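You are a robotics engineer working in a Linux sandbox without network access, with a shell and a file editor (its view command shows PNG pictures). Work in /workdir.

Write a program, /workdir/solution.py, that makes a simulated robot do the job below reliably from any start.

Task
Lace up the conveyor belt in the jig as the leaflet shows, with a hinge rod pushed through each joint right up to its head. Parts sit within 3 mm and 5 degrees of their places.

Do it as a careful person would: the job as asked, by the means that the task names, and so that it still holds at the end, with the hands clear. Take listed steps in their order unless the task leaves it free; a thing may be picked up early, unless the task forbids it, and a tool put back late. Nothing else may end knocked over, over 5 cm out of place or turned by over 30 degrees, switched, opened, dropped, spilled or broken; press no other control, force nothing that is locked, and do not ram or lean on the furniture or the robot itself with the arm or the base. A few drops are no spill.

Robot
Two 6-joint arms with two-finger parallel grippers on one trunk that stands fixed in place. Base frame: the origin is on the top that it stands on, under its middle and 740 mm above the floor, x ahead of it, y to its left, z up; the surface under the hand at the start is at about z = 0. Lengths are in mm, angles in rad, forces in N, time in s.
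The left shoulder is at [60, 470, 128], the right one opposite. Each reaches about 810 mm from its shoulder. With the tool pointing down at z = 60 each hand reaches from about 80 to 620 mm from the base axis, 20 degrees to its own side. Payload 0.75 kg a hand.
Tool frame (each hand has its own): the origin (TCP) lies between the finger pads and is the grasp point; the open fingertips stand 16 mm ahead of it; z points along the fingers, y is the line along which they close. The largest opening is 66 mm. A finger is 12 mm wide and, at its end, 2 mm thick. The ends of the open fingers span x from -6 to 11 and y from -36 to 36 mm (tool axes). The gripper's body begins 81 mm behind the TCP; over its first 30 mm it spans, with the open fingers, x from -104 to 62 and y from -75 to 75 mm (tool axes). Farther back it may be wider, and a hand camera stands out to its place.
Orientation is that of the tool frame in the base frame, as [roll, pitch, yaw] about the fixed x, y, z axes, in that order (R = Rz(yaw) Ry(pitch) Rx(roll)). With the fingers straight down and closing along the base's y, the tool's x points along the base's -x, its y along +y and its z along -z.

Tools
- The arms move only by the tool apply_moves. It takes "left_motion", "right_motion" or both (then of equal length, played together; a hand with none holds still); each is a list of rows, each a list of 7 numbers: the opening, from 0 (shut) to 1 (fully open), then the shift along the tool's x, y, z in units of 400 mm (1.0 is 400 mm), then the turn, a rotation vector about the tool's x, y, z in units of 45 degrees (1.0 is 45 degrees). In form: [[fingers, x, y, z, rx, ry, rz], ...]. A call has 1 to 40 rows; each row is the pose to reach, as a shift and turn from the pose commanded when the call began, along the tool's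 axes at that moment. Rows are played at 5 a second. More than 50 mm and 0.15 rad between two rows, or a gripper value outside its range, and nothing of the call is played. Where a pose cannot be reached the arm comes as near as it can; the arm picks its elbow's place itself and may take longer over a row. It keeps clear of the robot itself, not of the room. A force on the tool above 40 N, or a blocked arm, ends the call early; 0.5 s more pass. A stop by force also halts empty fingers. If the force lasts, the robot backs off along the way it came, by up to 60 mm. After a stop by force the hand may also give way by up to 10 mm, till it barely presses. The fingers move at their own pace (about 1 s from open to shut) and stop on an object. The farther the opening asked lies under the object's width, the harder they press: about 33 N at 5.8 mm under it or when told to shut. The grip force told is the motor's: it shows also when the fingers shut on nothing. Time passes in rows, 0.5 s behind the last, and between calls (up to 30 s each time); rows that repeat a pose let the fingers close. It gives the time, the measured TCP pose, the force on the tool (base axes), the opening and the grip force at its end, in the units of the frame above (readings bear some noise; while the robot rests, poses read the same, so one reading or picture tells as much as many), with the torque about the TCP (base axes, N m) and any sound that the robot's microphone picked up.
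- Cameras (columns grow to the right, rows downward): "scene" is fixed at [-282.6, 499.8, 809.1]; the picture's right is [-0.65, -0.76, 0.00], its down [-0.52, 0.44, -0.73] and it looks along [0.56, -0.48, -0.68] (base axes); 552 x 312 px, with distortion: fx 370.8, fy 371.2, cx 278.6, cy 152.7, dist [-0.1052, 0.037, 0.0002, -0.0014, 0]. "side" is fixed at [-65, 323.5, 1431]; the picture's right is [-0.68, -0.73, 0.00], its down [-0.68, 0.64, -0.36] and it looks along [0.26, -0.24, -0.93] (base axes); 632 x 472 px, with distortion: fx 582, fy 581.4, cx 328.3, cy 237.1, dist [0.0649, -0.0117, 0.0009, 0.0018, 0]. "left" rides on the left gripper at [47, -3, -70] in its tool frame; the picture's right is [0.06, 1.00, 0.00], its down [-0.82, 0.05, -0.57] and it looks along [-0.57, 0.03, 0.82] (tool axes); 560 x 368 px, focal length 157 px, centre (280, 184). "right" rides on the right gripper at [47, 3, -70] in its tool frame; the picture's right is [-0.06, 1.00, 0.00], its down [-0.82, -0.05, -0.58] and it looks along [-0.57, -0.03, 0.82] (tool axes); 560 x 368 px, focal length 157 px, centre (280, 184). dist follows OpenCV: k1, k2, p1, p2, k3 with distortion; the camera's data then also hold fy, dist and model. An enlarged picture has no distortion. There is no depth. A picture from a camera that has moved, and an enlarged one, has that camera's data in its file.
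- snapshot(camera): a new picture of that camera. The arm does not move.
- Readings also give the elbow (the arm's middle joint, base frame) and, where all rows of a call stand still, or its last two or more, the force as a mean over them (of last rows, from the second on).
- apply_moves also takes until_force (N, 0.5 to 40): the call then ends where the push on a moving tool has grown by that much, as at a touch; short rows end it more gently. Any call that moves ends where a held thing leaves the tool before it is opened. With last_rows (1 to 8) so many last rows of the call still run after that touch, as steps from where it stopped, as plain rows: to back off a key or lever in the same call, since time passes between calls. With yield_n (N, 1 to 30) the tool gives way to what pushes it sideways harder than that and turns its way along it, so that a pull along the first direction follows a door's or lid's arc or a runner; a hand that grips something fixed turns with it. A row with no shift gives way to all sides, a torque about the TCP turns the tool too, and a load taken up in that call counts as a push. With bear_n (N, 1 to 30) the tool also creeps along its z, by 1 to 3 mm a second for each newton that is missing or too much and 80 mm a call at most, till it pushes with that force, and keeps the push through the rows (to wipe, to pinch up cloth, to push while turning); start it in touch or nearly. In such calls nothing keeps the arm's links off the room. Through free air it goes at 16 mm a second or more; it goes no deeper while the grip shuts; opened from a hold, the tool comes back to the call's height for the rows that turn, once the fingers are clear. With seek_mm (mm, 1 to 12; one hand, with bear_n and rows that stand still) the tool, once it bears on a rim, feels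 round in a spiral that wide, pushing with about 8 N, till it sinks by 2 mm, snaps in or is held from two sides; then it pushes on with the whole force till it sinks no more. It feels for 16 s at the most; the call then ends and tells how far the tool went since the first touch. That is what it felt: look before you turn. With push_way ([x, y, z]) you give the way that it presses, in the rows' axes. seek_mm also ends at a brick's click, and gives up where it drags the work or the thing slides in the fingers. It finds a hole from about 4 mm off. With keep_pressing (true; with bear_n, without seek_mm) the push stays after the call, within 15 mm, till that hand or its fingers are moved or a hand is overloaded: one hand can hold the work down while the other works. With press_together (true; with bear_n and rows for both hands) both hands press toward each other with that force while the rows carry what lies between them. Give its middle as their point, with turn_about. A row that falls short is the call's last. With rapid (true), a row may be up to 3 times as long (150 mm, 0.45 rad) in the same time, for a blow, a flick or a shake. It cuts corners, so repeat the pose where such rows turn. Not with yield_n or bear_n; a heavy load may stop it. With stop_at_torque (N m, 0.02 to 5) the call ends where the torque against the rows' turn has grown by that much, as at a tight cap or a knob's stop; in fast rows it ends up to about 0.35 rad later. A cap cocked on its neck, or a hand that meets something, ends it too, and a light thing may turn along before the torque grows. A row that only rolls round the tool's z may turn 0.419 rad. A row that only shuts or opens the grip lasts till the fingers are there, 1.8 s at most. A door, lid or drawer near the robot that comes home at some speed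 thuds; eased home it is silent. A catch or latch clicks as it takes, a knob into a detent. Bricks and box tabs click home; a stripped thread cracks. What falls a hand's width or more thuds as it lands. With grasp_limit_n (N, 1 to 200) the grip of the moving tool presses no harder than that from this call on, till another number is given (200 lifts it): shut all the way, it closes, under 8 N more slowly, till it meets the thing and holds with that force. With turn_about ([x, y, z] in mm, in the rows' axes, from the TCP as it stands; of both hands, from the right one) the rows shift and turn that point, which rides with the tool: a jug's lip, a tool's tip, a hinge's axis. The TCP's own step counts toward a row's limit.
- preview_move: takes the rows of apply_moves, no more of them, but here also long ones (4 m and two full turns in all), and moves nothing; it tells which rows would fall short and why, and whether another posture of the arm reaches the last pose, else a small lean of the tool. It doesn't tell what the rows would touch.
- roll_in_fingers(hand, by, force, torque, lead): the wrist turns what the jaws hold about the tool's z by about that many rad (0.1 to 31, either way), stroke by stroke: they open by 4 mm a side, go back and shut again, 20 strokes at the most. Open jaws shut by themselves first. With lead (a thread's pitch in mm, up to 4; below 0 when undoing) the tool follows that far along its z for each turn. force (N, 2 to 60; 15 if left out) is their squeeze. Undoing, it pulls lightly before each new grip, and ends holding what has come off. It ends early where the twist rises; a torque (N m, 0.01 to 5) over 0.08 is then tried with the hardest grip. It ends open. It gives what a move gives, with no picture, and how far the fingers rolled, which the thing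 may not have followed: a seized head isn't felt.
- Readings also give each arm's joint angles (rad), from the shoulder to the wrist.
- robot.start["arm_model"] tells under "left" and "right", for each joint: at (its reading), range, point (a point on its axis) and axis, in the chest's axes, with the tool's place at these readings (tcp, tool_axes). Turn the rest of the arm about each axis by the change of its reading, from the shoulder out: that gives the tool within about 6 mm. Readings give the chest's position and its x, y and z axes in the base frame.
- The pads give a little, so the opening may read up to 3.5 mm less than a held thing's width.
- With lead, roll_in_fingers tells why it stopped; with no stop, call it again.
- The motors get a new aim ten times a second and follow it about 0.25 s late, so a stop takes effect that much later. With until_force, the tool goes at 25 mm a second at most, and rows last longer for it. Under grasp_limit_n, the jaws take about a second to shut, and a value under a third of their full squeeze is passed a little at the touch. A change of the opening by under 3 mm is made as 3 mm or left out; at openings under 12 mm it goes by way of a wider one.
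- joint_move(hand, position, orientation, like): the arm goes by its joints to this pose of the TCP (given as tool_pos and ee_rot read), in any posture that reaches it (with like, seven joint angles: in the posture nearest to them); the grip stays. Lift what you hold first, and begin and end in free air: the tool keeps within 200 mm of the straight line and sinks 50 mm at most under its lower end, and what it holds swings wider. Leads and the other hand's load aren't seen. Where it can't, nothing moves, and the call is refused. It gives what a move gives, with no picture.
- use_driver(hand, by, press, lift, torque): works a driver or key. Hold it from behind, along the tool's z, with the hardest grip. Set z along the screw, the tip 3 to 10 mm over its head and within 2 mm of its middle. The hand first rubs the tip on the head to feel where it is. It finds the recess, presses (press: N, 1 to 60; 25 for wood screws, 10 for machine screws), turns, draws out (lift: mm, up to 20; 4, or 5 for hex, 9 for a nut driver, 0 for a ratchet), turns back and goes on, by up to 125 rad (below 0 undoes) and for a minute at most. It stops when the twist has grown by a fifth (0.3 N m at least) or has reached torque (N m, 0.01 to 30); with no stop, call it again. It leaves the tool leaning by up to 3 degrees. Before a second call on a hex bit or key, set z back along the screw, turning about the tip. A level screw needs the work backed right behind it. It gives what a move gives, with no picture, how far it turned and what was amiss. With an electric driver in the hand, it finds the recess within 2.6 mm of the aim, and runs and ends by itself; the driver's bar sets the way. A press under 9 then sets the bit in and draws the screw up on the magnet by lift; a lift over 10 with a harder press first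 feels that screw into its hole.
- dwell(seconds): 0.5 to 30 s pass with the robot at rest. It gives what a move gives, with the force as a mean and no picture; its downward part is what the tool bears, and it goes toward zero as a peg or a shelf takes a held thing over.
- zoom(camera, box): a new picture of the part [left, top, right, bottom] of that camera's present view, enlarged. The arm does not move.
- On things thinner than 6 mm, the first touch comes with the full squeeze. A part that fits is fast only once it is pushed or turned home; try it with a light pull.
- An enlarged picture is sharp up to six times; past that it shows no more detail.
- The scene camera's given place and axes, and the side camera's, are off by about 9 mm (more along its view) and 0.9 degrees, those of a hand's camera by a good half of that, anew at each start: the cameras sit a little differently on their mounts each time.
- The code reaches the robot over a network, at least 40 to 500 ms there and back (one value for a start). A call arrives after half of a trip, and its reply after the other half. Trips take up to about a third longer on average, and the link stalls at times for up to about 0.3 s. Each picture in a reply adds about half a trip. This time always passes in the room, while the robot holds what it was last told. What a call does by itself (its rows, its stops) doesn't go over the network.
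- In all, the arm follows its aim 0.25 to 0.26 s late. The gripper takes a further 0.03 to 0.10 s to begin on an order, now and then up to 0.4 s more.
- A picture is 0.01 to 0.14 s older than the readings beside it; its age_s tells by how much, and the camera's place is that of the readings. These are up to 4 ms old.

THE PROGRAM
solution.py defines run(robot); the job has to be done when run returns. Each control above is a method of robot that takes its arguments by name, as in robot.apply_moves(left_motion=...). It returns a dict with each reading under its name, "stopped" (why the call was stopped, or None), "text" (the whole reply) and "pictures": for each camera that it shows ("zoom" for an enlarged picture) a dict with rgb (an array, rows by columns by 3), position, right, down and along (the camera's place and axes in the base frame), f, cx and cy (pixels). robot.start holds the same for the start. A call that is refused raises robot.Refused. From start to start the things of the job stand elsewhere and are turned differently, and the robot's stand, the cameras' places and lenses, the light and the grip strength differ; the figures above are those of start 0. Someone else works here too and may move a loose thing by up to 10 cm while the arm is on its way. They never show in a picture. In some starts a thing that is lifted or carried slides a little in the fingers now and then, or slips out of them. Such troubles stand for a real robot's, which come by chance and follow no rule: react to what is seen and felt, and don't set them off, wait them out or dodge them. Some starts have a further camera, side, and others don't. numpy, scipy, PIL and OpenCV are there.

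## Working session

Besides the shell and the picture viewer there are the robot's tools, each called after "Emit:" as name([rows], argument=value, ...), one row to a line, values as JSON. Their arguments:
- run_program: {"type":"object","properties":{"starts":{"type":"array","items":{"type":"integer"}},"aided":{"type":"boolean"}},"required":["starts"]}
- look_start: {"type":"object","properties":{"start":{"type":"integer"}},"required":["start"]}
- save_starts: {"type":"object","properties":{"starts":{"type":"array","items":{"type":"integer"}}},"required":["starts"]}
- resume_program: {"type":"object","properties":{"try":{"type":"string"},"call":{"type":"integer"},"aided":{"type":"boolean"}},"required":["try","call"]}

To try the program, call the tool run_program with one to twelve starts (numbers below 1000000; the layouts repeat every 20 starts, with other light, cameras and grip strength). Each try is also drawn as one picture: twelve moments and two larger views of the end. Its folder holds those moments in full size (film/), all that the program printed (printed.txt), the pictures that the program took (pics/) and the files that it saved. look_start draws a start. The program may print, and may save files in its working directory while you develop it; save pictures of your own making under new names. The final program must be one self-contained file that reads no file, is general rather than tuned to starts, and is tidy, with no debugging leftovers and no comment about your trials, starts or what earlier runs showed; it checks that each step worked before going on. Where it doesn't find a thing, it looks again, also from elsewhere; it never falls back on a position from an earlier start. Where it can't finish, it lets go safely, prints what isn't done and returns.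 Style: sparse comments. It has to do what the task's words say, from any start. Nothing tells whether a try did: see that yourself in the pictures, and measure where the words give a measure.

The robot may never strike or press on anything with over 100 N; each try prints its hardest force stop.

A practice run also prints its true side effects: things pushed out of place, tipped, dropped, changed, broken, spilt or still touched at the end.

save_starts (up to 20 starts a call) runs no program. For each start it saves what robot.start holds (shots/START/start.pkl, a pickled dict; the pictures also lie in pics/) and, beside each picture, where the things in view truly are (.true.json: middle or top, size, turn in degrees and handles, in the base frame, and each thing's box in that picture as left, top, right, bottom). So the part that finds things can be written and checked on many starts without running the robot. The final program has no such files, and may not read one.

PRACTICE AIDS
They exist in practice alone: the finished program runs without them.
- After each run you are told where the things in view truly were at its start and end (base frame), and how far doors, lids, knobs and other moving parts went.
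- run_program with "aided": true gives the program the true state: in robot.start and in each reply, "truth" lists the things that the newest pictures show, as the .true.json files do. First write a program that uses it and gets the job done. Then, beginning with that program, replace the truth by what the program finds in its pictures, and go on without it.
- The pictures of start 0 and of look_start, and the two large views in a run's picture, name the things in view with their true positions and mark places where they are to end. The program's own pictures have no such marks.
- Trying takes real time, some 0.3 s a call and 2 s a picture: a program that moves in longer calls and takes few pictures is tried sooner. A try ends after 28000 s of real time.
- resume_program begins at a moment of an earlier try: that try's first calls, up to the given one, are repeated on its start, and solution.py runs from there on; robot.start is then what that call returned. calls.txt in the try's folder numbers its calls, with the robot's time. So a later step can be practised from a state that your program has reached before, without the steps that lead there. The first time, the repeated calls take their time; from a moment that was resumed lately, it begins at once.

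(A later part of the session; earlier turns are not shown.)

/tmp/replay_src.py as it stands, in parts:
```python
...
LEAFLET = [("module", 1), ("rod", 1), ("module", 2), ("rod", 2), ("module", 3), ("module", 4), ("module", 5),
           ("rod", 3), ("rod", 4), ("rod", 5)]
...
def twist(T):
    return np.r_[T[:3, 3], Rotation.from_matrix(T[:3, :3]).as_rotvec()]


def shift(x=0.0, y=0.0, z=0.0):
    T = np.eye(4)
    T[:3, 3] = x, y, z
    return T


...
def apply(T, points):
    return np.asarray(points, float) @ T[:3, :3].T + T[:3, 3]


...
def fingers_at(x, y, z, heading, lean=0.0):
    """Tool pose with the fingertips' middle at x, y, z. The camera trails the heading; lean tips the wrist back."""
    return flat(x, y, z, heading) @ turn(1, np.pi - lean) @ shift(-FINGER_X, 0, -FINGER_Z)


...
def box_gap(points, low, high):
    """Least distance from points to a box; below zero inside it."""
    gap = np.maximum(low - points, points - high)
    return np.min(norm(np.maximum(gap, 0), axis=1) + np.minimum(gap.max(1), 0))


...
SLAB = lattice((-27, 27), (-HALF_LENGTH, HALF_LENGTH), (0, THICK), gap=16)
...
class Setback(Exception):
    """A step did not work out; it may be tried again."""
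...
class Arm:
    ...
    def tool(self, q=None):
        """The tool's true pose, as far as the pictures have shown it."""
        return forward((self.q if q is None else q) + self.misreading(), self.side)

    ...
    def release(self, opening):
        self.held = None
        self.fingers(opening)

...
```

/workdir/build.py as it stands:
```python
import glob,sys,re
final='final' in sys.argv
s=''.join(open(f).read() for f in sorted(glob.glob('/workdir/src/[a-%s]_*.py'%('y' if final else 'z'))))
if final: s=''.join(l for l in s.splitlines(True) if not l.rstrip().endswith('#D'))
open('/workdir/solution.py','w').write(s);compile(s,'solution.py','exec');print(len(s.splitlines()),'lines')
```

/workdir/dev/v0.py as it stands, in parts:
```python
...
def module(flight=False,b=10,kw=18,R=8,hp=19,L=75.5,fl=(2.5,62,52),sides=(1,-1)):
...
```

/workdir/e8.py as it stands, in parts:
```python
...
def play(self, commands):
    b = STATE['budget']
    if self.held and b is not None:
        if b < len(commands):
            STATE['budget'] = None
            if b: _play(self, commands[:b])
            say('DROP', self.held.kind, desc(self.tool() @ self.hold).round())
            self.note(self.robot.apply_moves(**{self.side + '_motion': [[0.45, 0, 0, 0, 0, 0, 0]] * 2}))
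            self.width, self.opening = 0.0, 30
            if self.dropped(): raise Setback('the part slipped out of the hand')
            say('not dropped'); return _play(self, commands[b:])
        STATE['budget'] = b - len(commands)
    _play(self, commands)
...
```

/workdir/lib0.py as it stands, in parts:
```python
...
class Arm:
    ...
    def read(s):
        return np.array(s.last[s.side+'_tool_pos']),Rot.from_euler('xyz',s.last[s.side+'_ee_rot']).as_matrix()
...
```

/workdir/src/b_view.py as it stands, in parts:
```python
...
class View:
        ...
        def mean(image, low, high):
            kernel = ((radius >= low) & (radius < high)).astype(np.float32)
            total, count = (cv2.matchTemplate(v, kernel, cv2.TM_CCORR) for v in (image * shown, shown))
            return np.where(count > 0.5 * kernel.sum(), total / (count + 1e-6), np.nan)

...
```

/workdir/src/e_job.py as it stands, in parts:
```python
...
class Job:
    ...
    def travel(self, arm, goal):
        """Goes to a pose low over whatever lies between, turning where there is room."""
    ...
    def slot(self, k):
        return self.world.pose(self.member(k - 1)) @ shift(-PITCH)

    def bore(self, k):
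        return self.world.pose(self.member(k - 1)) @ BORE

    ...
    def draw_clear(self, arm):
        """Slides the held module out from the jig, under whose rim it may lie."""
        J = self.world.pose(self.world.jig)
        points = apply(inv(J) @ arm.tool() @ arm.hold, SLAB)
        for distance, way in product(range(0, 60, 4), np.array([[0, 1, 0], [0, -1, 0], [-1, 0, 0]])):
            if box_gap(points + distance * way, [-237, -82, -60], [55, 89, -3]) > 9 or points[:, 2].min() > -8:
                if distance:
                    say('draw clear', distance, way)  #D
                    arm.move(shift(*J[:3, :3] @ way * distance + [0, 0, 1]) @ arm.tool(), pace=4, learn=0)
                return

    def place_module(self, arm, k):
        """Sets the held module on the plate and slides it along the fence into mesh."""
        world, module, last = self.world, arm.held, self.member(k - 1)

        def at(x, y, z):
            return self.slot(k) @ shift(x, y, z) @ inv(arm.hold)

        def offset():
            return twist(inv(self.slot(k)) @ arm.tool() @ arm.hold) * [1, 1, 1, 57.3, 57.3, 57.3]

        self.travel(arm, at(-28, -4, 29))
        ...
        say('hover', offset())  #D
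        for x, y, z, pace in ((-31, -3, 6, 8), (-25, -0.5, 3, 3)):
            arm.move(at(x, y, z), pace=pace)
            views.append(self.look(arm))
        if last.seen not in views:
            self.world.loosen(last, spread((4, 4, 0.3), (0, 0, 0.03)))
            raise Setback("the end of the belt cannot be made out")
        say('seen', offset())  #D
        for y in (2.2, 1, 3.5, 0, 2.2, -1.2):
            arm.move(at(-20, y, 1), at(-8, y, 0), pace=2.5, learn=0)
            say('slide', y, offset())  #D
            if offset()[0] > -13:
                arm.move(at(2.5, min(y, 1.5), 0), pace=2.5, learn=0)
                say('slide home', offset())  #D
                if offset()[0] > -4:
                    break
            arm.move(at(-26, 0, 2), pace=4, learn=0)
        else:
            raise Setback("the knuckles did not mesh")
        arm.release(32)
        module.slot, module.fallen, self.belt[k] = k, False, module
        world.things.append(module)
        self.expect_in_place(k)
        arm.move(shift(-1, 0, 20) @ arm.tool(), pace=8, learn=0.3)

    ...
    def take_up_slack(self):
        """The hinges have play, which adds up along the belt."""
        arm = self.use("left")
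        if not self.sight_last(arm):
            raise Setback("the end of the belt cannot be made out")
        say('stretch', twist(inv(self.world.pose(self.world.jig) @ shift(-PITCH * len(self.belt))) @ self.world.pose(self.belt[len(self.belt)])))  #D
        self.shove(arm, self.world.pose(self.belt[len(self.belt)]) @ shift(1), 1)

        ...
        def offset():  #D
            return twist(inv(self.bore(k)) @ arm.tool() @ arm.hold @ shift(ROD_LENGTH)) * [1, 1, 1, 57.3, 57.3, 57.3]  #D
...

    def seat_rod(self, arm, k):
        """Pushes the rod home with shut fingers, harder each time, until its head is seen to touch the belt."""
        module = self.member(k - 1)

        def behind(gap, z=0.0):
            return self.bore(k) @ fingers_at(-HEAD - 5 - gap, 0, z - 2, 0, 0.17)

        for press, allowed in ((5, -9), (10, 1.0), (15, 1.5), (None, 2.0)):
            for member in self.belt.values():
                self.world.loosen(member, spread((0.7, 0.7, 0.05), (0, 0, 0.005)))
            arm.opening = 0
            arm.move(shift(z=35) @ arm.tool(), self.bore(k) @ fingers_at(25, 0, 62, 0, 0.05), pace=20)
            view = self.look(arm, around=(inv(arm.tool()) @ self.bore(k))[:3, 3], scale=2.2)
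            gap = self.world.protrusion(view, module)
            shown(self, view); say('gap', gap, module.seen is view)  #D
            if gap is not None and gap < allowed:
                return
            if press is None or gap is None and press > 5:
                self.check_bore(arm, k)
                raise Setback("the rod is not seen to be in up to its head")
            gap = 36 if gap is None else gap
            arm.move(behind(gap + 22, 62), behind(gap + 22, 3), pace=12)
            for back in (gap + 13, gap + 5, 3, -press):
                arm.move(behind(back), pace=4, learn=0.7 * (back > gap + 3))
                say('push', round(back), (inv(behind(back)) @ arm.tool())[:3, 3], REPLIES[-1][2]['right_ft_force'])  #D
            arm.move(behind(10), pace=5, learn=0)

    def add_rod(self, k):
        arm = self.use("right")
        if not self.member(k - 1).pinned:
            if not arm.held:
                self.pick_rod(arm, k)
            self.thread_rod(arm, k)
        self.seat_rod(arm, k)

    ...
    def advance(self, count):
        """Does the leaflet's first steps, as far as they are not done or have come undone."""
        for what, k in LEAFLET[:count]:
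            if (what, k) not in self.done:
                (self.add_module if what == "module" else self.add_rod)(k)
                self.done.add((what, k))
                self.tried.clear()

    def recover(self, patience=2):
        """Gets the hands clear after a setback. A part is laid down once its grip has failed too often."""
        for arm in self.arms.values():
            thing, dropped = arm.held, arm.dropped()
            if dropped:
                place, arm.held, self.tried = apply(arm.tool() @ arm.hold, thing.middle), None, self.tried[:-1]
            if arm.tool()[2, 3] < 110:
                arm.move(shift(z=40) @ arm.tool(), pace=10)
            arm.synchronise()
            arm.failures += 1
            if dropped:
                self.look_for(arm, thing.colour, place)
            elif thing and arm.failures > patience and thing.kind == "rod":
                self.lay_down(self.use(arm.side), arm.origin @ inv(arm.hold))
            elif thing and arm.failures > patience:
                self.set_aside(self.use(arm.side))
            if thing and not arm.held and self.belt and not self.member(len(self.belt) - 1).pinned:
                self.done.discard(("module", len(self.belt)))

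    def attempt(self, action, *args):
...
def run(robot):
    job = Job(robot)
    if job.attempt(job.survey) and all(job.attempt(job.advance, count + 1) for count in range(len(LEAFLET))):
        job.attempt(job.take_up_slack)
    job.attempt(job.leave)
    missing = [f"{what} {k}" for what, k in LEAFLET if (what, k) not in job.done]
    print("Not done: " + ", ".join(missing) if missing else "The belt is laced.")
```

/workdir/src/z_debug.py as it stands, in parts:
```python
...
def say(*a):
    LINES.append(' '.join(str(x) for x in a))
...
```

```bash
cd /workdir && cat runs/0{19,20,21,22}_start*/log.txt | grep -E "^(seen|slide)" | tr -d '[]' | awk '/^seen/{printf "\nseen y%5.1f z%4.1f:", $3,$4; next} /home/{printf "  home(%.1f %.1f %.1f)", $3,$4,$5; next} {printf "  %s(%.1f %.1f %.1f r%.1f w%.1f)", $2,$3,$4,$5,$6,$8}' > /tmp/sl.txt; wc -l /tmp/sl.txt; awk 'gsub(/\(/,"(")>2' /tmp/sl.txt | cut -c1-230; echo; awk 'gsub(/\(/,"(")==2' /tmp/sl.txt | tr '()' '  ' | python -c "
import sys,numpy as np,re
A=np.array([[float(x) for x in re.findall(r'-?\d+\.?\d*',l)] for l in sys.stdin])
np.set_printoptions(precision=1,suppress=True)
print(len(A)); print(np.percentile(A,[0,10,50,90,100],axis=0))
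for lo,hi in((-5,-1),(-1,0),(0,1),(1,2),(2,5)):
    B=A[(A[:,4]>=lo)&(A[:,4]<hi)]; print(lo,hi,len(B),B.mean(0))"
```

```text
139 /tmp/sl.txt
seen y -1.4 z 0.6:  2.2(-13.1 -0.7 0.5 r-0.5 w-0.5)  1(-11.0 -0.3 2.0 r-0.3 w-0.1)  home(-0.7 -0.5 2.7)
seen y -2.0 z 0.5:  2.2(-14.0 -1.2 1.0 r-0.8 w-0.5)  1(-11.9 -0.9 2.6 r-0.8 w-0.5)  home(-2.9 -0.8 3.1)
seen y -2.2 z 3.5:  2.2(-14.9 -1.6 0.4 r-0.4 w-0.9)  1(-12.5 -1.5 -0.0 r-0.2 w-0.5)  home(-2.6 -1.4 -0.1)
seen y -2.2 z 2.0:  2.2(-14.2 -2.2 1.2 r-0.2 w-0.7)  1(-11.5 -2.3 2.1 r-0.0 w-0.6)  home(-1.0 -2.3 1.8)
seen y -2.6 z 4.0:  2.2(-15.3 -2.6 0.3 r-0.2 w-1.0)  1(-14.2 -2.6 1.0 r-0.6 w-0.8)  3.5(-14.8 -2.4 0.9 r-0.4 w-0.8)  0(-11.9 -2.3 -0.6 r-0.1 w-0.5)  home(-1.4 -2.2 -0.4)
seen y -2.6 z 2.9:  2.2(-13.6 -2.4 0.0 r-0.5 w-0.7)  1(-13.5 -2.4 0.7 r-0.3 w-0.2)  3.5(-16.4 -2.6 1.9 r-0.9 w-0.8)  0(-12.9 -2.5 0.0 r-0.4 w-0.3)  home(-2.3 -2.2 0.7)
seen y -0.8 z-0.0:  2.2(-14.6 -0.7 0.4 r-0.5 w-0.7)  1(-14.5 -0.4 1.4 r-0.5 w-0.3)  3.5(-14.1 -0.7 3.8 r-1.0 w-0.5)  0(-12.3 -0.3 2.8 r-0.5 w-0.2)  home(0.1 -0.2 2.6)
seen y -1.5 z 5.0:  2.2(-14.1 -1.5 0.9 r-0.3 w-0.8)  1(-13.2 -1.4 0.3 r-0.2 w-0.8)  3.5(-16.4 -1.4 0.8 r-0.3 w-0.8)  0(-12.2 -1.4 -0.2 r-0.1 w-0.4)  home(-1.2 -1.4 0.3)
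seen y -1.7 z 2.8:  2.2(-13.6 -1.7 1.0 r-0.5 w-0.6)  1(-11.8 -1.9 0.0 r-0.2 w-0.4)  home(-0.5 -1.2 0.6)
seen y -1.3 z 3.5:  2.2(-13.3 0.7 0.6 r-0.1 w-0.3)  1(-9.8 0.9 -0.7 r0.1 w0.0)  home(-0.6 1.0 -0.5)
seen y -1.2 z 2.7:  2.2(-13.4 -1.0 -0.2 r-0.1 w-0.5)  1(-11.7 -0.9 0.0 r-0.2 w-0.2)  home(-0.1 -1.0 -0.4)
seen y -2.1 z 4.5:  2.2(-13.7 0.4 3.2 r-0.2 w-0.5)  1(-9.0 0.6 2.0 r0.3 w-0.1)  home(-1.6 0.3 1.9)
seen y -0.8 z 3.3:  2.2(-13.4 -0.8 -0.0 r-0.1 w-0.8)  1(-11.9 -0.6 -0.1 r0.1 w-0.3)  home(-1.2 -0.6 0.3)
seen y -1.4 z 3.1:  2.2(-13.2 -0.6 -0.1 r-0.1 w-0.4)  1(-12.0 -0.5 -0.2 r0.0 w-0.3)  home(-1.1 -0.6 -0.1)
seen y -2.1 z 4.5:  2.2(-13.9 -2.0 0.3 r-0.4 w-0.8)  1(-12.8 -1.8 0.2 r-0.2 w-0.5)  home(-1.6 -1.6 0.9)
seen y -1.9 z 2.6:  2.2(-13.2 -1.8 1.9 r-0.5 w-0.3)  1(-11.8 -1.6 1.1 r-0.1 w-0.2)  home(0.0 -1.4 0.7)
seen y -2.7 z 4.2:  2.2(-16.7 -2.7 0.4 r-0.1 w-0.4)  1(-11.7 0.7 -0.5 r0.3 w-0.2)  home(0.1 0.5 0.1)
seen y -2.6 z-0.2:  2.2(-15.8 -1.6 0.1 r-0.4 w-0.7)  1(-14.1 -1.2 0.1 r-0.2 w-0.7)  3.5(-16.5 -1.1 0.2 r-0.4 w-0.8)  0(-11.6 -0.8 -0.0 r-0.1 w-0.3)  home(-2.1 -1.1 0.0)
seen y -1.6 z-0.2:  2.2(-15.0 -1.2 2.2 r-0.5 w-0.9)  1(-13.8 -1.4 2.7 r-0.3 w-0.8)  3.5(-17.2 -1.6 2.2 r-0.5 w-1.4)  0(-11.4 -1.4 2.1 r-0.3 w-0.6)  home(-1.0 -1.5 2.3)
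seen y -1.2 z 3.8:  2.2(-13.8 -1.0 0.9 r-0.3 w-0.6)  1(-13.3 -1.1 1.1 r-0.4 w-0.4)  3.5(-16.9 -1.2 0.6 r-0.4 w-1.0)  0(-12.8 -1.2 0.7 r0.0 w-0.3)  home(-1.2 -1.1 0.9)
seen y -1.2 z 3.1:  2.2(-13.7 0.8 -0.2 r-0.5 w-0.4)  1(-12.4 0.5 0.4 r-0.1 w-0.4)  home(-0.6 0.2 0.0)
seen y -1.5 z 1.3:  2.2(-13.5 -1.4 -0.3 r-1.0 w0.0)  1(-17.4 -1.0 -0.4 r-0.9 w0.5)  3.5(-18.6 -1.4 -0.7 r-1.5 w0.2)  0(-12.0 -1.1 -0.5 r-0.1 w0.1)  home(-6.1 -0.8 -0.4)  2.2(-16.7 -1.2 -0.9 r-1.0 w0.2)  -1.2(-14.1 -1.3 -0.7 r-0.1 
seen y -1.1 z 4.7:  2.2(-15.8 -0.8 0.1 r-0.9 w0.2)  1(-15.4 -0.6 0.1 r-0.5 w0.3)  3.5(-18.1 -0.9 -0.4 r-1.1 w0.5)  0(-15.2 -0.7 0.2 r-0.4 w0.2)  2.2(-17.4 -0.8 -0.5 r-0.9 w0.4)  -1.2(-16.5 -0.6 -0.6 r-0.2 w0.4)
seen y  2.9 z 8.2:  2.2(-16.4 5.7 5.4 r0.3 w0.5)  1(-14.3 4.0 5.0 r0.4 w0.6)  3.5(-14.2 5.9 5.1 r0.3 w0.6)  0(-15.7 2.7 4.8 r0.4 w0.6)  2.2(-15.2 4.3 5.0 r0.2 w0.6)  -1.2(-15.7 1.4 4.4 r0.1 w0.8)
seen y  0.9 z 8.1:  2.2(-18.0 -2.1 0.9 r-0.8 w-0.5)  1(-17.2 -2.6 0.3 r-0.6 w-0.2)  3.5(-18.8 -2.2 0.1 r-0.7 w-0.7)  0(-17.6 -3.0 0.2 r-0.2 w-0.2)  2.2(-18.4 -2.5 -0.0 r-0.6 w-0.5)  -1.2(-20.6 -3.3 0.3 r-0.1 w-0.8)
seen y -0.9 z 0.3:  2.2(-13.1 -0.9 0.8 r-0.5 w-0.5)  1(-14.2 -0.9 1.6 r-0.5 w-0.5)  3.5(-15.5 -1.2 2.5 r-0.7 w-0.5)  0(-10.7 -1.0 2.2 r-0.5 w-0.0)  home(1.3 -0.5 2.8)

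113
[[ -3.9  -0.4   2.2 -13.   -1.7  -0.8  -0.7  -0.7  -3.9  -1.6  -0.6]
 [ -2.3   1.    2.2 -12.3  -0.5  -0.5  -0.5  -0.5  -1.9  -0.5  -0.4]
 [ -1.1   2.3   2.2 -10.5   1.2   0.2  -0.1  -0.3  -0.5   0.7   0.1]
 [ -0.2   3.8   2.2  -8.7   2.2   1.6   0.2  -0.    0.8   1.7   1.5]
 [  0.9   6.3   2.2  -7.1   3.1   4.2   0.3   0.4   1.8   2.8   3.8]]
-5 -1 2 [ -1.3   1.5   2.2 -12.7  -1.4   1.1  -0.6  -0.5  -2.2  -1.4   1. ]
-1 0 16 [ -0.9   2.1   2.2 -11.7  -0.6   0.9  -0.4  -0.4  -1.1  -0.5   0.9]
0 1 33 [ -1.3   2.1   2.2 -11.    0.5   0.6  -0.2  -0.3  -1.2   0.4   0.7]
1 2 49 [ -1.2   2.6   2.2 -10.    1.5   0.1  -0.   -0.2  -0.1   1.1   0.2]
2 5 13 [-1.3  2.3  2.2 -9.   2.4  0.3  0.  -0.1  0.1  1.7  0.1]
```

```bash
cd /workdir && python - <<'E'
p='/workdir/src/e_job.py'; s=open(p).read()
a=s.index("        for y in (2.2, 1, 3.5, 0, 2.2, -1.2):"); b=s.index("        arm.release(32)\n        module.slot")
s=s[:a]+'''        y = 2.0
        for wiggle in (-2.5, 3, -4, 4.5, 0):
            arm.move(at(-20, y, 1), at(-10, y, 0), pace=2.5, learn=0)
            say('slide', f'{y:.1f}', offset())  #D
            y = min(y, offset()[1] + 0.7)
            arm.move(at(-4, y, 0), pace=2.5, learn=0)
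            say('slide on', offset())  #D
            if offset()[0] > -13:
                break
            y = np.clip(offset()[1] + wiggle, -5, 5)
            arm.move(at(-26, y - 2, 2), pace=4, learn=0)
        else:
            raise Setback("the knuckles did not mesh")
        arm.move(at(3, y, 0), pace=2.5, learn=0)
        say('slide home', offset())  #D
'''+s[b:]
s=s.replace('''            return twist(inv(self.slot(k)) @ arm.tool() @ arm.hold) * [1, 1, 1, 57.3, 57.3, 57.3]
''','''            return twist(inv(self.slot(k)) @ arm.tool() @ arm.hold) * [1, 1, 1, 57.3, 57.3, 57.3]  #D
            return (inv(self.slot(k)) @ arm.tool() @ arm.hold)[:3, 3]
''')
a=s.index("        points = apply(inv(J) @ arm.tool() @ arm.hold, SLAB)"); b=s.index("    def place_module(")
s=s[:a]+'''        points = apply(inv(J) @ arm.tool() @ arm.hold, SLAB)
        low = points[points[:, 2] < -9]
        moves = (distance * way for distance in range(0, 60, 4) for way in np.array([[0, 1, 0], [0, -1, 0], [-1, 0, 0]]))
        move = next((m for m in moves if not len(low) or box_gap(low + m, [-237, -82, -60], [55, 89, 60]) > 8), np.zeros(3))
        if move.any():
            say('draw clear', move)  #D
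            arm.move(shift(*J[:3, :3] @ move + [0, 0, 1]) @ arm.tool(), pace=4, learn=0)

'''+s[b:]
s=s.replace('''    def seat_rod(self, arm, k):
        """Pushes the rod home with shut fingers, harder each time, until its head is seen to touch the belt."""''','''    def seat_rod(self, arm, k):
        """Pushes the rod home with shut fingers, harder each time, until its head is seen to touch the belt."""''')
s=s.replace("for press, allowed in ((5, -9), (10, 1.0), (15, 1.5), (None, 2.0)):","for press, allowed in ((5, 1.0), (10, 1.0), (15, 1.5), (None, 2.0)):")
s=s.replace('''            arm.move(shift(z=35) @ arm.tool(), self.bore(k) @ fingers_at(25, 0, 62, 0, 0.05), pace=20)
''','''            self.travel(arm, self.bore(k) @ fingers_at(25, 0, 62, 0, 0.05))
''')
s=s.replace('''            gap = 36 if gap is None else gap
''','''            gap = 42 if gap is None else gap
''')
s=s.replace('''            arm.move(behind(10), pace=5, learn=0)
''','''            arm.move(behind(10), behind(10, 35), pace=7, learn=0)
''')
s=s.replace('''    def recover(self, patience=2):''','''    def finish(self):
        """Later steps may have jogged the belt, so it is pushed together and each head is checked again."""
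        self.advance(len(LEAFLET))
        self.take_up_slack()
        for k in sorted(self.belt):
            self.done.remove(("rod", k))
            self.add_rod(k)
            self.done.add(("rod", k))

    def recover(self, patience=2):''')
s=s.replace("job.attempt(job.take_up_slack)","job.attempt(job.finish)")
open(p,'w').write(s)
E
python build.py; cat > sm.sh <<'E'
#!/bin/bash
# summary of runs: sm.sh 019
for d in /workdir/runs/$1_start*; do echo "== $(basename $d): $(tail -1 $d/printed.txt | cut -c1-100)"; grep -E "^(SETBACK|REVERSED|DROP|STOP|found|aside|Trace|[A-Za-z]*Error)" $d/log.txt | grep -v "slipped out" | cut -c1-100 | uniq -c | head -${2:-16}
echo "slides:$(grep -E '^(seen|slide [-0-9])' $d/log.txt | awk '/^seen/{printf " "; next} {printf "|"}') looks: $(grep -c '^joint' $d/log.txt) gaps: $(grep '^gap' $d/log.txt | awk '{printf "%s ", substr($2,1,4)}') $(grep ^stretch $d/log.txt | cut -c1-14)"; done
E
```

```text
1584 lines
```

Emit:
run_program(starts=[40,41,42,43,45,46,47,48,53,55,56,58])

```text
start 40: the program ran to its end; ended at 792 s after 378 calls; force stops 0; side effects: none; picture: runs/023_start40/film.png
truly, at the start (base frame, mm): flight module middle [263.0, 316.0, 26.0], turned 25.0 degrees; hinge rod middle [349.0, -331.0, 25.0], turned -29.0 degrees; flat belt module middle [153.0, 104.0, 8.0], turned 46.0 degrees; hinge rod middle [381.0, -349.0, 25.0], turned 151.0 degrees; flat belt module middle [325.0, 160.0, 8.0], turned -77.0 degrees; hinge rod middle [412.0, -366.0, 25.0], turned 151.0 degrees; flight module middle [500.0, 170.0, 26.0], turned -92.0 degrees; hinge rod middle [442.0, -383.0, 25.0], turned 151.0 degrees; flat belt module middle [421.0, 208.0, 8.0], turned -93.0 degrees; hinge rod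 middle [473.0, -400.0, 25.0], turned 151.0 degrees; rod rack middle [411.0, -366.0, 13.0], turned -119.0 degrees; probe chart middle [634.0, -905.0, 133.0], turned -90.0 degrees
truly, at the end (base frame, mm): flight module middle [418.0, -45.0, 54.0], turned -90.0 degrees; hinge rod middle [361.0, -47.0, 35.0], turned 0.0 degrees; flat belt module middle [380.0, -44.0, 36.0], turned 90.0 degrees; hinge rod middle [324.0, -47.0, 35.0], turned 180.0 degrees; flat belt module middle [267.0, -44.0, 36.0], turned 90.0 degrees; hinge rod middle [286.0, -47.0, 35.0], turned 180.0 degrees; flight module middle [305.0, -44.0, 54.0], turned -90.0 degrees; hinge rod middle [436.0, -48.0, 36.0], turned 180.0 degrees; flat belt module middle [342.0, -44.0, 36.0], turned -90.0 degrees; hinge rod middle [399.0, -48.0, 35.0], turned -180.0 degrees; rod rack middle [406.0, -365.0, 13.0], turned -119.0 degrees; family tray lid middle [355.0, 745.0, 14.0], turned 0.0 degrees
The belt is laced.

start 41: the program ran to its end; ended at 715 s after 355 calls; force stops 0; side effects: none; picture: runs/023_start41/film.png
truly, at the start (base frame, mm): flight module middle [295.0, 432.0, 26.0], turned -147.0 degrees; hinge rod middle [256.0, -262.0, 25.0], turned -11.0 degrees; flat belt module middle [175.0, 269.0, 8.0], turned 101.0 degrees; hinge rod middle [292.0, -269.0, 25.0], turned 169.0 degrees; flat belt module middle [267.0, 202.0, 8.0], turned -97.0 degrees; hinge rod middle [326.0, -275.0, 25.0], turned 169.0 degrees; flight module middle [450.0, 296.0, 26.0], turned 87.0 degrees; hinge rod middle [361.0, -282.0, 25.0], turned 169.0 degrees; flat belt module middle [357.0, 231.0, 8.0], turned -90.0 degrees; hinge rod middle [395.0, -288.0, 25.0], turned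 169.0 degrees; rod rack middle [326.0, -276.0, 13.0], turned -101.0 degrees; probe chart middle [584.0, -855.0, 133.0], turned -90.0 degrees; leaflet middle [568.0, -78.0, 133.0], turned -92.0 degrees
truly, at the end (base frame, mm): flight module middle [367.0, 6.0, 54.0], turned 90.0 degrees; hinge rod middle [274.0, 3.0, 35.0], turned 0.0 degrees; flat belt module middle [330.0, 6.0, 36.0], turned 90.0 degrees; hinge rod middle [236.0, 3.0, 35.0], turned 180.0 degrees; flat belt module middle [292.0, 6.0, 36.0], turned -90.0 degrees; hinge rod middle [311.0, 3.0, 35.0], turned -180.0 degrees; flight module middle [255.0, 6.0, 54.0], turned 90.0 degrees; hinge rod middle [348.0, 3.0, 35.0], turned 180.0 degrees; flat belt module middle [217.0, 5.0, 36.0], turned -90.0 degrees; hinge rod middle [387.0, 2.0, 36.0], turned -180.0 degrees; rod rack middle [322.0, -276.0, 13.0], turned -101.0 degrees
The belt is laced.

start 42: the program ran to its end; ended at 632 s after 366 calls; force stops 0; side effects: none; picture: runs/023_start42/film.png
truly, at the start (base frame, mm): flight module middle [332.0, 437.0, 26.0], turned 32.0 degrees; hinge rod middle [264.0, -263.0, 25.0], turned -11.0 degrees; flat belt module middle [108.0, 170.0, 8.0], turned 134.0 degrees; hinge rod middle [299.0, -270.0, 25.0], turned 169.0 degrees; flat belt module middle [273.0, 232.0, 8.0], turned -76.0 degrees; hinge rod middle [334.0, -277.0, 25.0], turned 169.0 degrees; flight module middle [500.0, 220.0, 26.0], turned -92.0 degrees; hinge rod middle [368.0, -284.0, 25.0], turned 169.0 degrees; flat belt module middle [393.0, 234.0, 8.0], turned -65.0 degrees; hinge rod middle [402.0, -290.0, 25.0], turned 169.0 degrees; rod rack middle [333.0, -277.0, 13.0], turned -101.0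 degrees; family tray lid middle [355.0, 795.0, 14.0], turned 0.0 degrees
truly, at the end (base frame, mm): flight module middle [417.0, 6.0, 54.0], turned 90.0 degrees; hinge rod middle [286.0, 3.0, 35.0], turned 0.0 degrees; flat belt module middle [380.0, 6.0, 36.0], turned -90.0 degrees; hinge rod middle [324.0, 2.0, 35.0], turned -180.0 degrees; flat belt module middle [342.0, 6.0, 36.0], turned -90.0 degrees; hinge rod middle [361.0, 3.0, 35.0], turned -180.0 degrees; flight module middle [305.0, 6.0, 54.0], turned -90.0 degrees; hinge rod middle [398.0, 3.0, 35.0], turned 180.0 degrees; flat belt module middle [267.0, 6.0, 36.0], turned -90.0 degrees; hinge rod middle [436.0, 2.0, 36.0], turned -180.0 degrees; rod rack middle [330.0, -278.0, 13.0], turned -101.0 degrees
The belt is laced.

start 43: the program ran to its end; ended at 724 s after 373 calls; force stops 0; side effects: none; picture: runs/023_start43/film.png
truly, at the start (base frame, mm): flight module middle [350.0, 436.0, 26.0], turned -27.0 degrees; hinge rod middle [219.0, -227.0, 25.0], turned 11.0 degrees; flat belt module middle [176.0, -65.0, 8.0], turned 179.0 degrees; hinge rod middle [255.0, -219.0, 25.0], turned -169.0 degrees; flat belt module middle [319.0, 283.0, 8.0], turned -68.0 degrees; hinge rod middle [289.0, -213.0, 25.0], turned -169.0 degrees; flight module middle [508.0, 324.0, 26.0], turned -173.0 degrees; hinge rod middle [324.0, -206.0, 25.0], turned -169.0 degrees; flat belt module middle [41.0, 224.0, 8.0], turned -173.0 degrees; hinge rod middle [358.0, -199.0, 25.0], turned -169.0 degrees; rod rack middle [289.0, -213.0, 13.0], turned -79.0 degrees; probe chart middle [534.0, -805.0, 133.0], turned -90.0 degrees
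truly, at the end (base frame, mm): flight module middle [318.0, 56.0, 54.0], turned 90.0 degrees; hinge rod middle [224.0, 52.0, 35.0], turned 0.0 degrees; flat belt module middle [168.0, 56.0, 36.0], turned 90.0 degrees; hinge rod middle [261.0, 52.0, 35.0], turned -180.0 degrees; flat belt module middle [243.0, 55.0, 36.0], turned -90.0 degrees; hinge rod middle [186.0, 53.0, 35.0], turned 180.0 degrees; flight module middle [205.0, 56.0, 54.0], turned -90.0 degrees; hinge rod middle [336.0, 52.0, 36.0], turned 180.0 degrees; flat belt module middle [280.0, 56.0, 36.0], turned 90.0 degrees; hinge rod middle [299.0, 52.0, 35.0], turned 180.0 degrees; rod rack middle [285.0, -215.0, 13.0], turned -79.0 degrees
The belt is laced.

start 45: the program ran to its end; ended at 729 s after 383 calls; force stops 0; side effects: none; picture: runs/023_start45/film.png
truly, at the start (base frame, mm): flight module middle [379.0, 362.0, 26.0], turned 3.0 degrees; hinge rod middle [288.0, -431.0, 25.0], turned 20.0 degrees; flat belt module middle [208.0, 236.0, 8.0], turned -81.0 degrees; hinge rod middle [322.0, -418.0, 25.0], turned -160.0 degrees; flat belt module middle [127.0, 51.0, 8.0], turned 83.0 degrees; hinge rod middle [355.0, -406.0, 25.0], turned -160.0 degrees; flight module middle [444.0, 225.0, 26.0], turned -88.0 degrees; hinge rod middle [388.0, -394.0, 25.0], turned -160.0 degrees; flat belt module middle [343.0, 165.0, 8.0], turned -73.0 degrees; hinge rod middle [421.0, -382.0, 25.0], turned -160.0 degrees; rod rack middle [355.0, -407.0, 13.0], turned -70.0 degrees; probe chart middle [584.0, -855.0, 133.0], turned -90.0 degrees
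truly, at the end (base frame, mm): flight module middle [366.0, 6.0, 54.0], turned 90.0 degrees; hinge rod middle [308.0, 2.0, 35.0], turned -1.0 degrees; flat belt module middle [328.0, 5.0, 36.0], turned -91.0 degrees; hinge rod middle [269.0, 3.0, 35.0], turned 179.0 degrees; flat belt module middle [213.0, 6.0, 36.0], turned 89.0 degrees; hinge rod middle [231.0, 3.0, 35.0], turned 179.0 degrees; flight module middle [251.0, 6.0, 54.0], turned -91.0 degrees; hinge rod middle [386.0, 2.0, 36.0], turned -180.0 degrees; flat belt module middle [288.0, 6.0, 36.0], turned -91.0 degrees; hinge rod middle [347.0, 3.0, 35.0], turned 180.0 degrees; rod rack middle [348.0, -408.0, 13.0], turned -71.0 degrees
Setback: the part is no longer where it was
Setback: the rod lies the other way round
The belt is laced.

start 46: the program ran to its end; ended at 596 s after 356 calls; force stops 0; side effects: none; picture: runs/023_start46/film.png
truly, at the start (base frame, mm): flight module middle [432.0, 466.0, 26.0], turned 121.0 degrees; hinge rod middle [281.0, -268.0, 25.0], turned 20.0 degrees; flat belt module middle [240.0, 263.0, 8.0], turned -89.0 degrees; hinge rod middle [315.0, -255.0, 25.0], turned -160.0 degrees; flat belt module middle [93.0, 167.0, 8.0], turned -95.0 degrees; hinge rod middle [348.0, -243.0, 25.0], turned -160.0 degrees; flight module middle [351.0, 224.0, 26.0], turned 107.0 degrees; hinge rod middle [381.0, -231.0, 25.0], turned -160.0 degrees; flat belt module middle [360.0, -76.0, 8.0], turned 173.0 degrees; hinge rod middle [414.0, -219.0, 25.0], turned -160.0 degrees; rod rack middle [347.0, -244.0, 13.0], turned -70.0 degrees; probe chart middle [634.0, -805.0, 133.0], turned -90.0 degrees
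truly, at the end (base frame, mm): flight module middle [417.0, 56.0, 54.0], turned 90.0 degrees; hinge rod middle [284.0, 53.0, 35.0], turned -2.0 degrees; flat belt module middle [340.0, 56.0, 36.0], turned -91.0 degrees; hinge rod middle [321.0, 53.0, 35.0], turned 179.0 degrees; flat belt module middle [379.0, 56.0, 36.0], turned -91.0 degrees; hinge rod middle [359.0, 53.0, 35.0], turned 179.0 degrees; flight module middle [303.0, 56.0, 54.0], turned 88.0 degrees; hinge rod middle [398.0, 53.0, 35.0], turned 179.0 degrees; flat belt module middle [265.0, 56.0, 36.0], turned 88.0 degrees; hinge rod middle [436.0, 52.0, 36.0], turned 180.0 degrees; rod rack middle [342.0, -245.0, 13.0], turned -71.0 degrees
The belt is laced.

start 47: the program ran to its end; ended at 871 s after 410 calls; force stops 0; side effects: none; picture: runs/023_start47/film.png
truly, at the start (base frame, mm): flight module middle [241.0, 410.0, 26.0], turned 130.0 degrees; hinge rod middle [197.0, -331.0, 25.0], turned -14.0 degrees; flat belt module middle [125.0, 100.0, 8.0], turned 29.0 degrees; hinge rod middle [232.0, -340.0, 25.0], turned 166.0 degrees; flat belt module middle [303.0, 224.0, 8.0], turned -73.0 degrees; hinge rod middle [266.0, -348.0, 25.0], turned 166.0 degrees; flight module middle [550.0, 275.0, 26.0], turned -115.0 degrees; hinge rod middle [300.0, -357.0, 25.0], turned 166.0 degrees; flat belt module middle [398.0, 175.0, 8.0], turned 90.0 degrees; hinge rod middle [334.0, -365.0, 25.0], turned 166.0 degrees; rod rack middle [265.0, -349.0, 13.0], turned -104.0 degrees; family tray lid middle [355.0, 795.0, 14.0], turned 0.0 degrees
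truly, at the end (base frame, mm): flight module middle [417.0, 6.0, 54.0], turned -90.0 degrees; hinge rod middle [286.0, 3.0, 35.0], turned 0.0 degrees; flat belt module middle [342.0, 6.0, 36.0], turned 90.0 degrees; hinge rod middle [323.0, 3.0, 35.0], turned -180.0 degrees; flat belt module middle [380.0, 6.0, 36.0], turned -90.0 degrees; hinge rod middle [361.0, 3.0, 35.0], turned 180.0 degrees; flight module middle [304.0, 6.0, 54.0], turned -90.0 degrees; hinge rod middle [399.0, 3.0, 35.0], turned 180.0 degrees; flat belt module middle [267.0, 6.0, 36.0], turned 90.0 degrees; hinge rod middle [436.0, 2.0, 36.0], turned 180.0 degrees; rod rack middle [258.0, -348.0, 13.0], turned -104.0 degrees
Setback: the part slipped out of the hand
Setback: the joint is not closed
The belt is laced.

start 48: the program ran to its end; ended at 707 s after 407 calls; force stops 0; side effects: none; picture: runs/023_start48/film.png
truly, at the start (base frame, mm): flight module middle [91.0, 248.0, 26.0], turned 4.0 degrees; hinge rod middle [213.0, -327.0, 25.0], turned 15.0 degrees; flat belt module middle [103.0, 88.0, 8.0], turned -104.0 degrees; hinge rod middle [248.0, -318.0, 25.0], turned -165.0 degrees; flat belt module middle [315.0, 148.0, 8.0], turned 91.0 degrees; hinge rod middle [282.0, -309.0, 25.0], turned -165.0 degrees; flight module middle [449.0, 216.0, 26.0], turned 130.0 degrees; hinge rod middle [316.0, -300.0, 25.0], turned -165.0 degrees; flat belt module middle [310.0, 356.0, 8.0], turned -103.0 degrees; hinge rod middle [350.0, -291.0, 25.0], turned -165.0 degrees; rod rack middle [282.0, -310.0, 13.0], turned -75.0 degrees; leaflet middle [571.0, -104.0, 133.0], turned -95.0 degrees; family tray lid middle [305.0, 745.0, 14.0], turned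 0.0 degrees
truly, at the end (base frame, mm): flight module middle [367.0, -44.0, 54.0], turned 89.0 degrees; hinge rod middle [232.0, -46.0, 35.0], turned -1.0 degrees; flat belt module middle [213.0, -44.0, 36.0], turned 89.0 degrees; hinge rod middle [270.0, -47.0, 35.0], turned 179.0 degrees; flat belt module middle [328.0, -44.0, 36.0], turned 89.0 degrees; hinge rod middle [308.0, -47.0, 35.0], turned -1.0 degrees; flight module middle [251.0, -44.0, 54.0], turned 89.0 degrees; hinge rod middle [347.0, -47.0, 35.0], turned 179.0 degrees; flat belt module middle [289.0, -44.0, 36.0], turned 89.0 degrees; hinge rod middle [386.0, -48.0, 36.0], turned 180.0 degrees; rod rack middle [276.0, -311.0, 13.0], turned -76.0 degrees; family tray lid middle [305.0, 745.0, 14.0], turned 0.0 degrees; leaflet middle [571.0, -104.0, 133.0], turned -95.0 degrees
Setback: the part is no longer where it was
The belt is laced.

start 53: the program ran to its end; ended at 722 s after 366 calls; force stops 0; side effects: none; picture: runs/023_start53/film.png
truly, at the start (base frame, mm): flight module middle [527.0, 392.0, 26.0], turned -81.0 degrees; hinge rod middle [198.0, -225.0, 25.0], turned -14.0 degrees; flat belt module middle [86.0, 219.0, 8.0], turned 151.0 degrees; hinge rod middle [233.0, -234.0, 25.0], turned 166.0 degrees; flat belt module middle [271.0, 241.0, 8.0], turned -88.0 degrees; hinge rod middle [267.0, -243.0, 25.0], turned 166.0 degrees; flight module middle [300.0, 418.0, 26.0], turned 73.0 degrees; hinge rod middle [301.0, -252.0, 25.0], turned 166.0 degrees; flat belt module middle [394.0, 190.0, 8.0], turned 92.0 degrees; hinge rod middle [335.0, -260.0, 25.0], turned 166.0 degrees; rod rack middle [267.0, -243.0, 13.0], turned -104.0 degrees
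truly, at the end (base frame, mm): flight module middle [305.0, 6.0, 54.0], turned -90.0 degrees; hinge rod middle [286.0, 3.0, 35.0], turned 0.0 degrees; flat belt module middle [342.0, 6.0, 36.0], turned 90.0 degrees; hinge rod middle [324.0, 3.0, 35.0], turned 180.0 degrees; flat belt module middle [380.0, 6.0, 36.0], turned -90.0 degrees; hinge rod middle [361.0, 3.0, 35.0], turned 180.0 degrees; flight module middle [418.0, 5.0, 54.0], turned -90.0 degrees; hinge rod middle [399.0, 2.0, 35.0], turned 180.0 degrees; flat belt module middle [267.0, 5.0, 36.0], turned 90.0 degrees; hinge rod middle [436.0, 2.0, 36.0], turned 180.0 degrees; rod rack middle [265.0, -244.0, 13.0], turned -104.0 degrees
The belt is laced.

start 55: the program ran to its end; ended at 695 s after 398 calls; force stops 0; side effects: none; picture: runs/023_start55/film.png
truly, at the start (base frame, mm): flight module middle [276.0, 372.0, 26.0], turned 175.0 degrees; hinge rod middle [288.0, -291.0, 25.0], turned -35.0 degrees; flat belt module middle [118.0, 113.0, 8.0], turned -5.0 degrees; hinge rod middle [318.0, -312.0, 25.0], turned 145.0 degrees; flat belt module middle [267.0, 138.0, 8.0], turned -84.0 degrees; hinge rod middle [347.0, -332.0, 25.0], turned 145.0 degrees; flight module middle [408.0, 346.0, 26.0], turned 94.0 degrees; hinge rod middle [375.0, -352.0, 25.0], turned 145.0 degrees; flat belt module middle [351.0, 152.0, 8.0], turned -92.0 degrees; hinge rod middle [404.0, -373.0, 25.0], turned 145.0 degrees; rod rack middle [346.0, -332.0, 13.0], turned -125.0 degrees
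truly, at the end (base frame, mm): flight module middle [367.0, -44.0, 54.0], turned -91.0 degrees; hinge rod middle [308.0, -47.0, 35.0], turned -1.0 degrees; flat belt module middle [328.0, -44.0, 36.0], turned 89.0 degrees; hinge rod middle [270.0, -47.0, 35.0], turned 179.0 degrees; flat belt module middle [289.0, -44.0, 36.0], turned -91.0 degrees; hinge rod middle [231.0, -47.0, 35.0], turned -1.0 degrees; flight module middle [250.0, -44.0, 54.0], turned 89.0 degrees; hinge rod middle [386.0, -48.0, 36.0], turned 180.0 degrees; flat belt module middle [213.0, -44.0, 36.0], turned -91.0 degrees; hinge rod middle [347.0, -47.0, 35.0], turned 179.0 degrees; rod rack middle [340.0, -330.0, 13.0], turned -125.0 degrees; family tray lid middle [305.0, 745.0, 14.0], turned 0.0 degrees
Setback: the rod lies the other way round
The belt is laced.

start 56: the program ran to its end; ended at 792 s after 388 calls; force stops 0; side effects: none; picture: runs/023_start56/film.png
truly, at the start (base frame, mm): flight module middle [295.0, 365.0, 26.0], turned 80.0 degrees; hinge rod middle [208.0, -402.0, 25.0], turned 28.0 degrees; flat belt module middle [115.0, 175.0, 8.0], turned 36.0 degrees; hinge rod middle [240.0, -384.0, 25.0], turned -152.0 degrees; flat belt module middle [269.0, 173.0, 8.0], turned -88.0 degrees; hinge rod middle [271.0, -368.0, 25.0], turned -152.0 degrees; flight module middle [493.0, 259.0, 26.0], turned 134.0 degrees; hinge rod middle [302.0, -351.0, 25.0], turned -152.0 degrees; flat belt module middle [363.0, 118.0, 8.0], turned -94.0 degrees; hinge rod middle [333.0, -335.0, 25.0], turned -152.0 degrees; rod rack middle [271.0, -369.0, 13.0], turned -62.0 degrees; leaflet middle [582.0, -89.0, 133.0], turned -90.0 degrees; family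 tray lid middle [305.0, 745.0, 14.0], turned 0.0 degrees
truly, at the end (base frame, mm): flight module middle [367.0, -44.0, 54.0], turned -90.0 degrees; hinge rod middle [233.0, -47.0, 35.0], turned 0.0 degrees; flat belt module middle [328.0, -45.0, 36.0], turned 90.0 degrees; hinge rod middle [271.0, -47.0, 35.0], turned 180.0 degrees; flat belt module middle [290.0, -44.0, 36.0], turned -90.0 degrees; hinge rod middle [309.0, -48.0, 35.0], turned 180.0 degrees; flight module middle [252.0, -44.0, 54.0], turned -90.0 degrees; hinge rod middle [348.0, -47.0, 35.0], turned -180.0 degrees; flat belt module middle [215.0, -44.0, 36.0], turned -90.0 degrees; hinge rod middle [386.0, -48.0, 36.0], turned -180.0 degrees; rod rack middle [266.0, -371.0, 13.0], turned -63.0 degrees; family tray lid middle [305.0, 745.0, 14.0], turned 0.0 degrees; leaflet middle [582.0, -89.0, 133.0], turned -90.0 degrees
Setback: the joint is not closed
The belt is laced.

start 58: the program ran to its end; ended at 661 s after 392 calls; force stops 0; side effects: none; picture: runs/023_start58/film.png
truly, at the start (base frame, mm): flight module middle [243.0, 332.0, 26.0], turned 154.0 degrees; hinge rod middle [187.0, -353.0, 25.0], turned 14.0 degrees; flat belt module middle [139.0, 96.0, 8.0], turned -135.0 degrees; hinge rod middle [222.0, -344.0, 25.0], turned -166.0 degrees; flat belt module middle [276.0, 156.0, 8.0], turned -90.0 degrees; hinge rod middle [256.0, -335.0, 25.0], turned -166.0 degrees; flight module middle [455.0, 302.0, 26.0], turned 15.0 degrees; hinge rod middle [290.0, -327.0, 25.0], turned -166.0 degrees; flat belt module middle [367.0, 157.0, 8.0], turned 73.0 degrees; hinge rod middle [324.0, -319.0, 25.0], turned -166.0 degrees; rod rack middle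 [255.0, -336.0, 13.0], turned -76.0 degrees; family tray lid middle [305.0, 745.0, 14.0], turned 0.0 degrees
truly, at the end (base frame, mm): flight module middle [368.0, -44.0, 54.0], turned -90.0 degrees; hinge rod middle [234.0, -47.0, 35.0], turned 0.0 degrees; flat belt module middle [330.0, -44.0, 36.0], turned -90.0 degrees; hinge rod middle [272.0, -48.0, 35.0], turned 180.0 degrees; flat belt module middle [291.0, -45.0, 36.0], turned -90.0 degrees; hinge rod middle [306.0, -47.0, 47.0], turned -180.0 degrees; flight module middle [253.0, -44.0, 54.0], turned 90.0 degrees; hinge rod middle [349.0, -47.0, 35.0], turned -180.0 degrees; flat belt module middle [215.0, -44.0, 36.0], turned 90.0 degrees; hinge rod middle [386.0, -48.0, 36.0], turned -180.0 degrees; rod rack middle [251.0, -337.0, 13.0], turned -77.0 degrees; family tray lid middle [305.0, 745.0, 14.0], turned 0.0 degrees
The belt is laced.
```

```bash
cd /workdir && ./sm.sh 023 6; grep -n -E "^(rod|tip|bore|aimed|mouth|in |hold|head|gap|joint)" runs/023_start58/log.txt | awk -F: '{print}' | tail -92 | head -30 | cut -c1-140
```

```text
== 023_start40: The belt is laced.
      1 REVERSED [ 299. -375.   25.   -0.   -0.   60.]
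      1 REVERSED [ 384. -252.   25.   -0.   -0. -118.]
      1 REVERSED [ 307. -400.   25.   -0.   -0.   61.]
      1 REVERSED [ 381. -263.   25.    0.    0. -119.]
slides: | | | | | looks: 13 gaps: 32.9 0.24 33.5 0.26 None -0.4 33.0 0.33 36.7 0.68 0.29 0.73 0.30 1.34 0.65 0.27  stretch [ 1.9 
== 023_start41: The belt is laced.
      1 REVERSED [ 278. -341.   25.   -0.   -0.   79.]
      1 REVERSED [ 306. -191.   25.    0.    0. -101.]
slides: | | | | | looks: 13 gaps: 33.9 0.29 33.2 0.19 31.7 0.25 32.1 0.25 32.1 0.32 0.27 0.71 0.17 0.39 0.95  stretch [ 1.  
== 023_start42: The belt is laced.
slides: | | | | | looks: 13 gaps: 34.0 0.28 34.9 0.21 31.7 0.08 34.0 0.20 38.0 0.34 0.38 0.39 1.23 0.29 0.98 0.27  stretch [ 0.6 
== 023_start43: The belt is laced.
      1 REVERSED [ 266. -295.   25.   -0.    0.  101.]
      1 REVERSED [ 237. -143.   25.    0.   -0.  -79.]
slides: | | | | | looks: 16 gaps: 33.4 0.37 35.4 -0.0 34.7 0.28 34.5 0.35 36.3 0.50 -0.1 0.87 0.72 0.59 0.33  stretch [ 0.8 
== 023_start45: The belt is laced.
      1 SETBACK advance (1,) the part is no longer where it was
      1 REVERSED [ 312. -504.   25.    0.    0.  110.]
      1 REVERSED [ 260. -359.   25.   -0.   -0.  -70.]
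      1 SETBACK advance (8,) the rod lies the other way round
slides: | | | | | looks: 13 gaps: 34.1 0.33 36.3 -0.1 30.7 0.13 37.1 0.20 34.6 0.39 1.29 0.33 0.66 0.60 -0.0 0.36  stretch [-2.3 
== 023_start46: The belt is laced.
      1 REVERSED [ 342. -331.   25.    0.    0.  110.]
      1 REVERSED [ 290. -187.   25.   -0.    0.  -70.]
slides: | | | | | looks: 13 gaps: 33.7 0.31 32.5 -0.0 33.1 0.30 32.8 -0.0 38.6 0.53 0.63 0.39 0.16 0.16 0.27  stretch [-1.1 
== 023_start47: The belt is laced.
      1 STOP 183 stopped in row 10 (left hand): the held thing left the tool; the commanded pose is now the 
      1 found flight[494. 251.   1.   0.  -0. 132.]
      1 SETBACK advance (10,) the joint is not closed
slides: | | | | | looks: 19 gaps: None 0.34 33.6 0.29 33.7 0.05 34.7 0.06 None 0.18 0.19 0.48 0.63 1.06 0.39 0.22  stretch [ 1.9 
== 023_start48: The belt is laced.
      1 found flight[152. 199.   1.   0.  -1.  93.]
      1 SETBACK advance (1,) the part is no longer where it was
slides: | | | | | looks: 13 gaps: 33.7 0.32 31.4 0.17 3.42 27.7 -1.1 31.9 0.28 33.5 0.24 0.48 1.34 0.04 0.68 0.41 1.55 0.24  stretch [-1.5 
== 023_start53: The belt is laced.
      1 REVERSED [ 179. -297.   25.    0.    0.   75.]
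      1 REVERSED [ 217. -149.   25.    0.    0. -105.]
slides: | | | | | looks: 13 gaps: 36.8 0.32 35.3 0.03 35.2 0.10 32.4 0.30 33.7 0.39 0.42 0.25 0.68 0.27 0.31  stretch [ 0.2 
== 023_start55: The belt is laced.
      1 REVERSED [ 296. -393.   25.    0.   -0.   55.]
      1 REVERSED [ 375. -276.   25.   -0.    0. -127.]
      1 SETBACK advance (10,) the rod lies the other way round
slides: | | | | | looks: 13 gaps: 34.4 0.32 30.4 0.08 36.8 0.96 32.7 0.44 36.4 0.22 0.30 1.46 0.18 0.02 0.50 0.38  stretch [-0.8 
== 023_start56: The belt is laced.
      1 SETBACK advance (10,) the joint is not closed
slides: | | | | | looks: 17 gaps: 35.5 0.27 34.1 0.43 35.8 -0.1 34.8 0.50 36.4 0.55 0.33 0.48 0.90 0.34 0.46  stretch [-0.5 
== 023_start58: The belt is laced.
      1 REVERSED [ 301. -404.   25.    0.    0.  104.]
      1 REVERSED [ 260. -253.   25.   -0.   -0.  -77.]
slides: | | | | | looks: 16 gaps: 33.1 0.32 32.6 0.04 40.3 -1.6 32.3 0.37 36.2 0.18 0.29 0.41 None 3.58 -2.4 0.63 0.42  stretch [-0.1 
187:hold 0.73 n 310 [-0.   0.   0.  -0.1  0.  -0. ] w 17.5
195:joint 3 [1.1 0.  0.3]
196:joint 4 [-1.3 -0.4 -0.2]
204:hold 0.92 n 339 [ 0.2 -0.8  0.5 -0.  -0.1  0. ] w 17.8
207:hold 0.90 n 331 [ 0.2  0.  -0.2  0.1 -0.2  0. ] w 17.8
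210:hold 0.88 n 324 [-0.1  0.   0.  -0.   0.  -0.1] w 17.8
212:hold 0.86 n 314 [-0.  -0.  -0.   0.  -0.1  0. ] w 17.8
220:joint 3 [1.1 0.  0.3]
221:joint 4 [-1.4 -0.2 -0.4]
222:joint 5 [ 0.2 -0.6  0.2]
225:joint 3 [-0.6  0.1  0.2]
226:joint 4 [-0.6  0.1  0.3]
227:joint 5 [ 1.2 -0.7 -0.5]
229:rod [ 260. -414.   25.    0.    0.  103.] 0.0 cost 5
238:joint 3 [ 0.3 -0.2 -0.8]
239:hold 0.99 n 66 [-0.7  0.2  0.4 -0.   0.1 -0.5] w 5.0
241:tip [-10.   -2.   24.5   0.   -0.   -0.8]
243:mouth 0.97 0.25 -0.25
244:bore [-31.2  -0.9   4.5   0.1  -0.   -0.2]
245:hold 1.00 n 62 [ 0.2 -0.  -0.  -0.   3.2 -0. ] w 5.0
247:mouth 1.09 0.0 0.25
248:aimed [-8.7  0.1 -9.3  0.2  3.4 -0.1]
249:in 8 0 0 -7.3 [-6.3, -19.5, 1.2]
250:in 8 0 1.5 0.4 [-6.2, -11.9, 0.7]
251:in 8 1.5 0 0.9 [-5.2, -12.9, 0.7]
252:in 8 -1.5 0 11.3 [-3.7, -3.1, -0.3]
253:in 24 0 0 26.9 [-4.8, -5.5, 0.0]
254:in 43 0 0 45.9 [-4.9, -5.8, 0.9]
255:in 62 0 0 64.0 [-3.8, -5.2, 0.0]
256:in 81 0 0 83.9 [-3.9, -6.7, 0.9]
```

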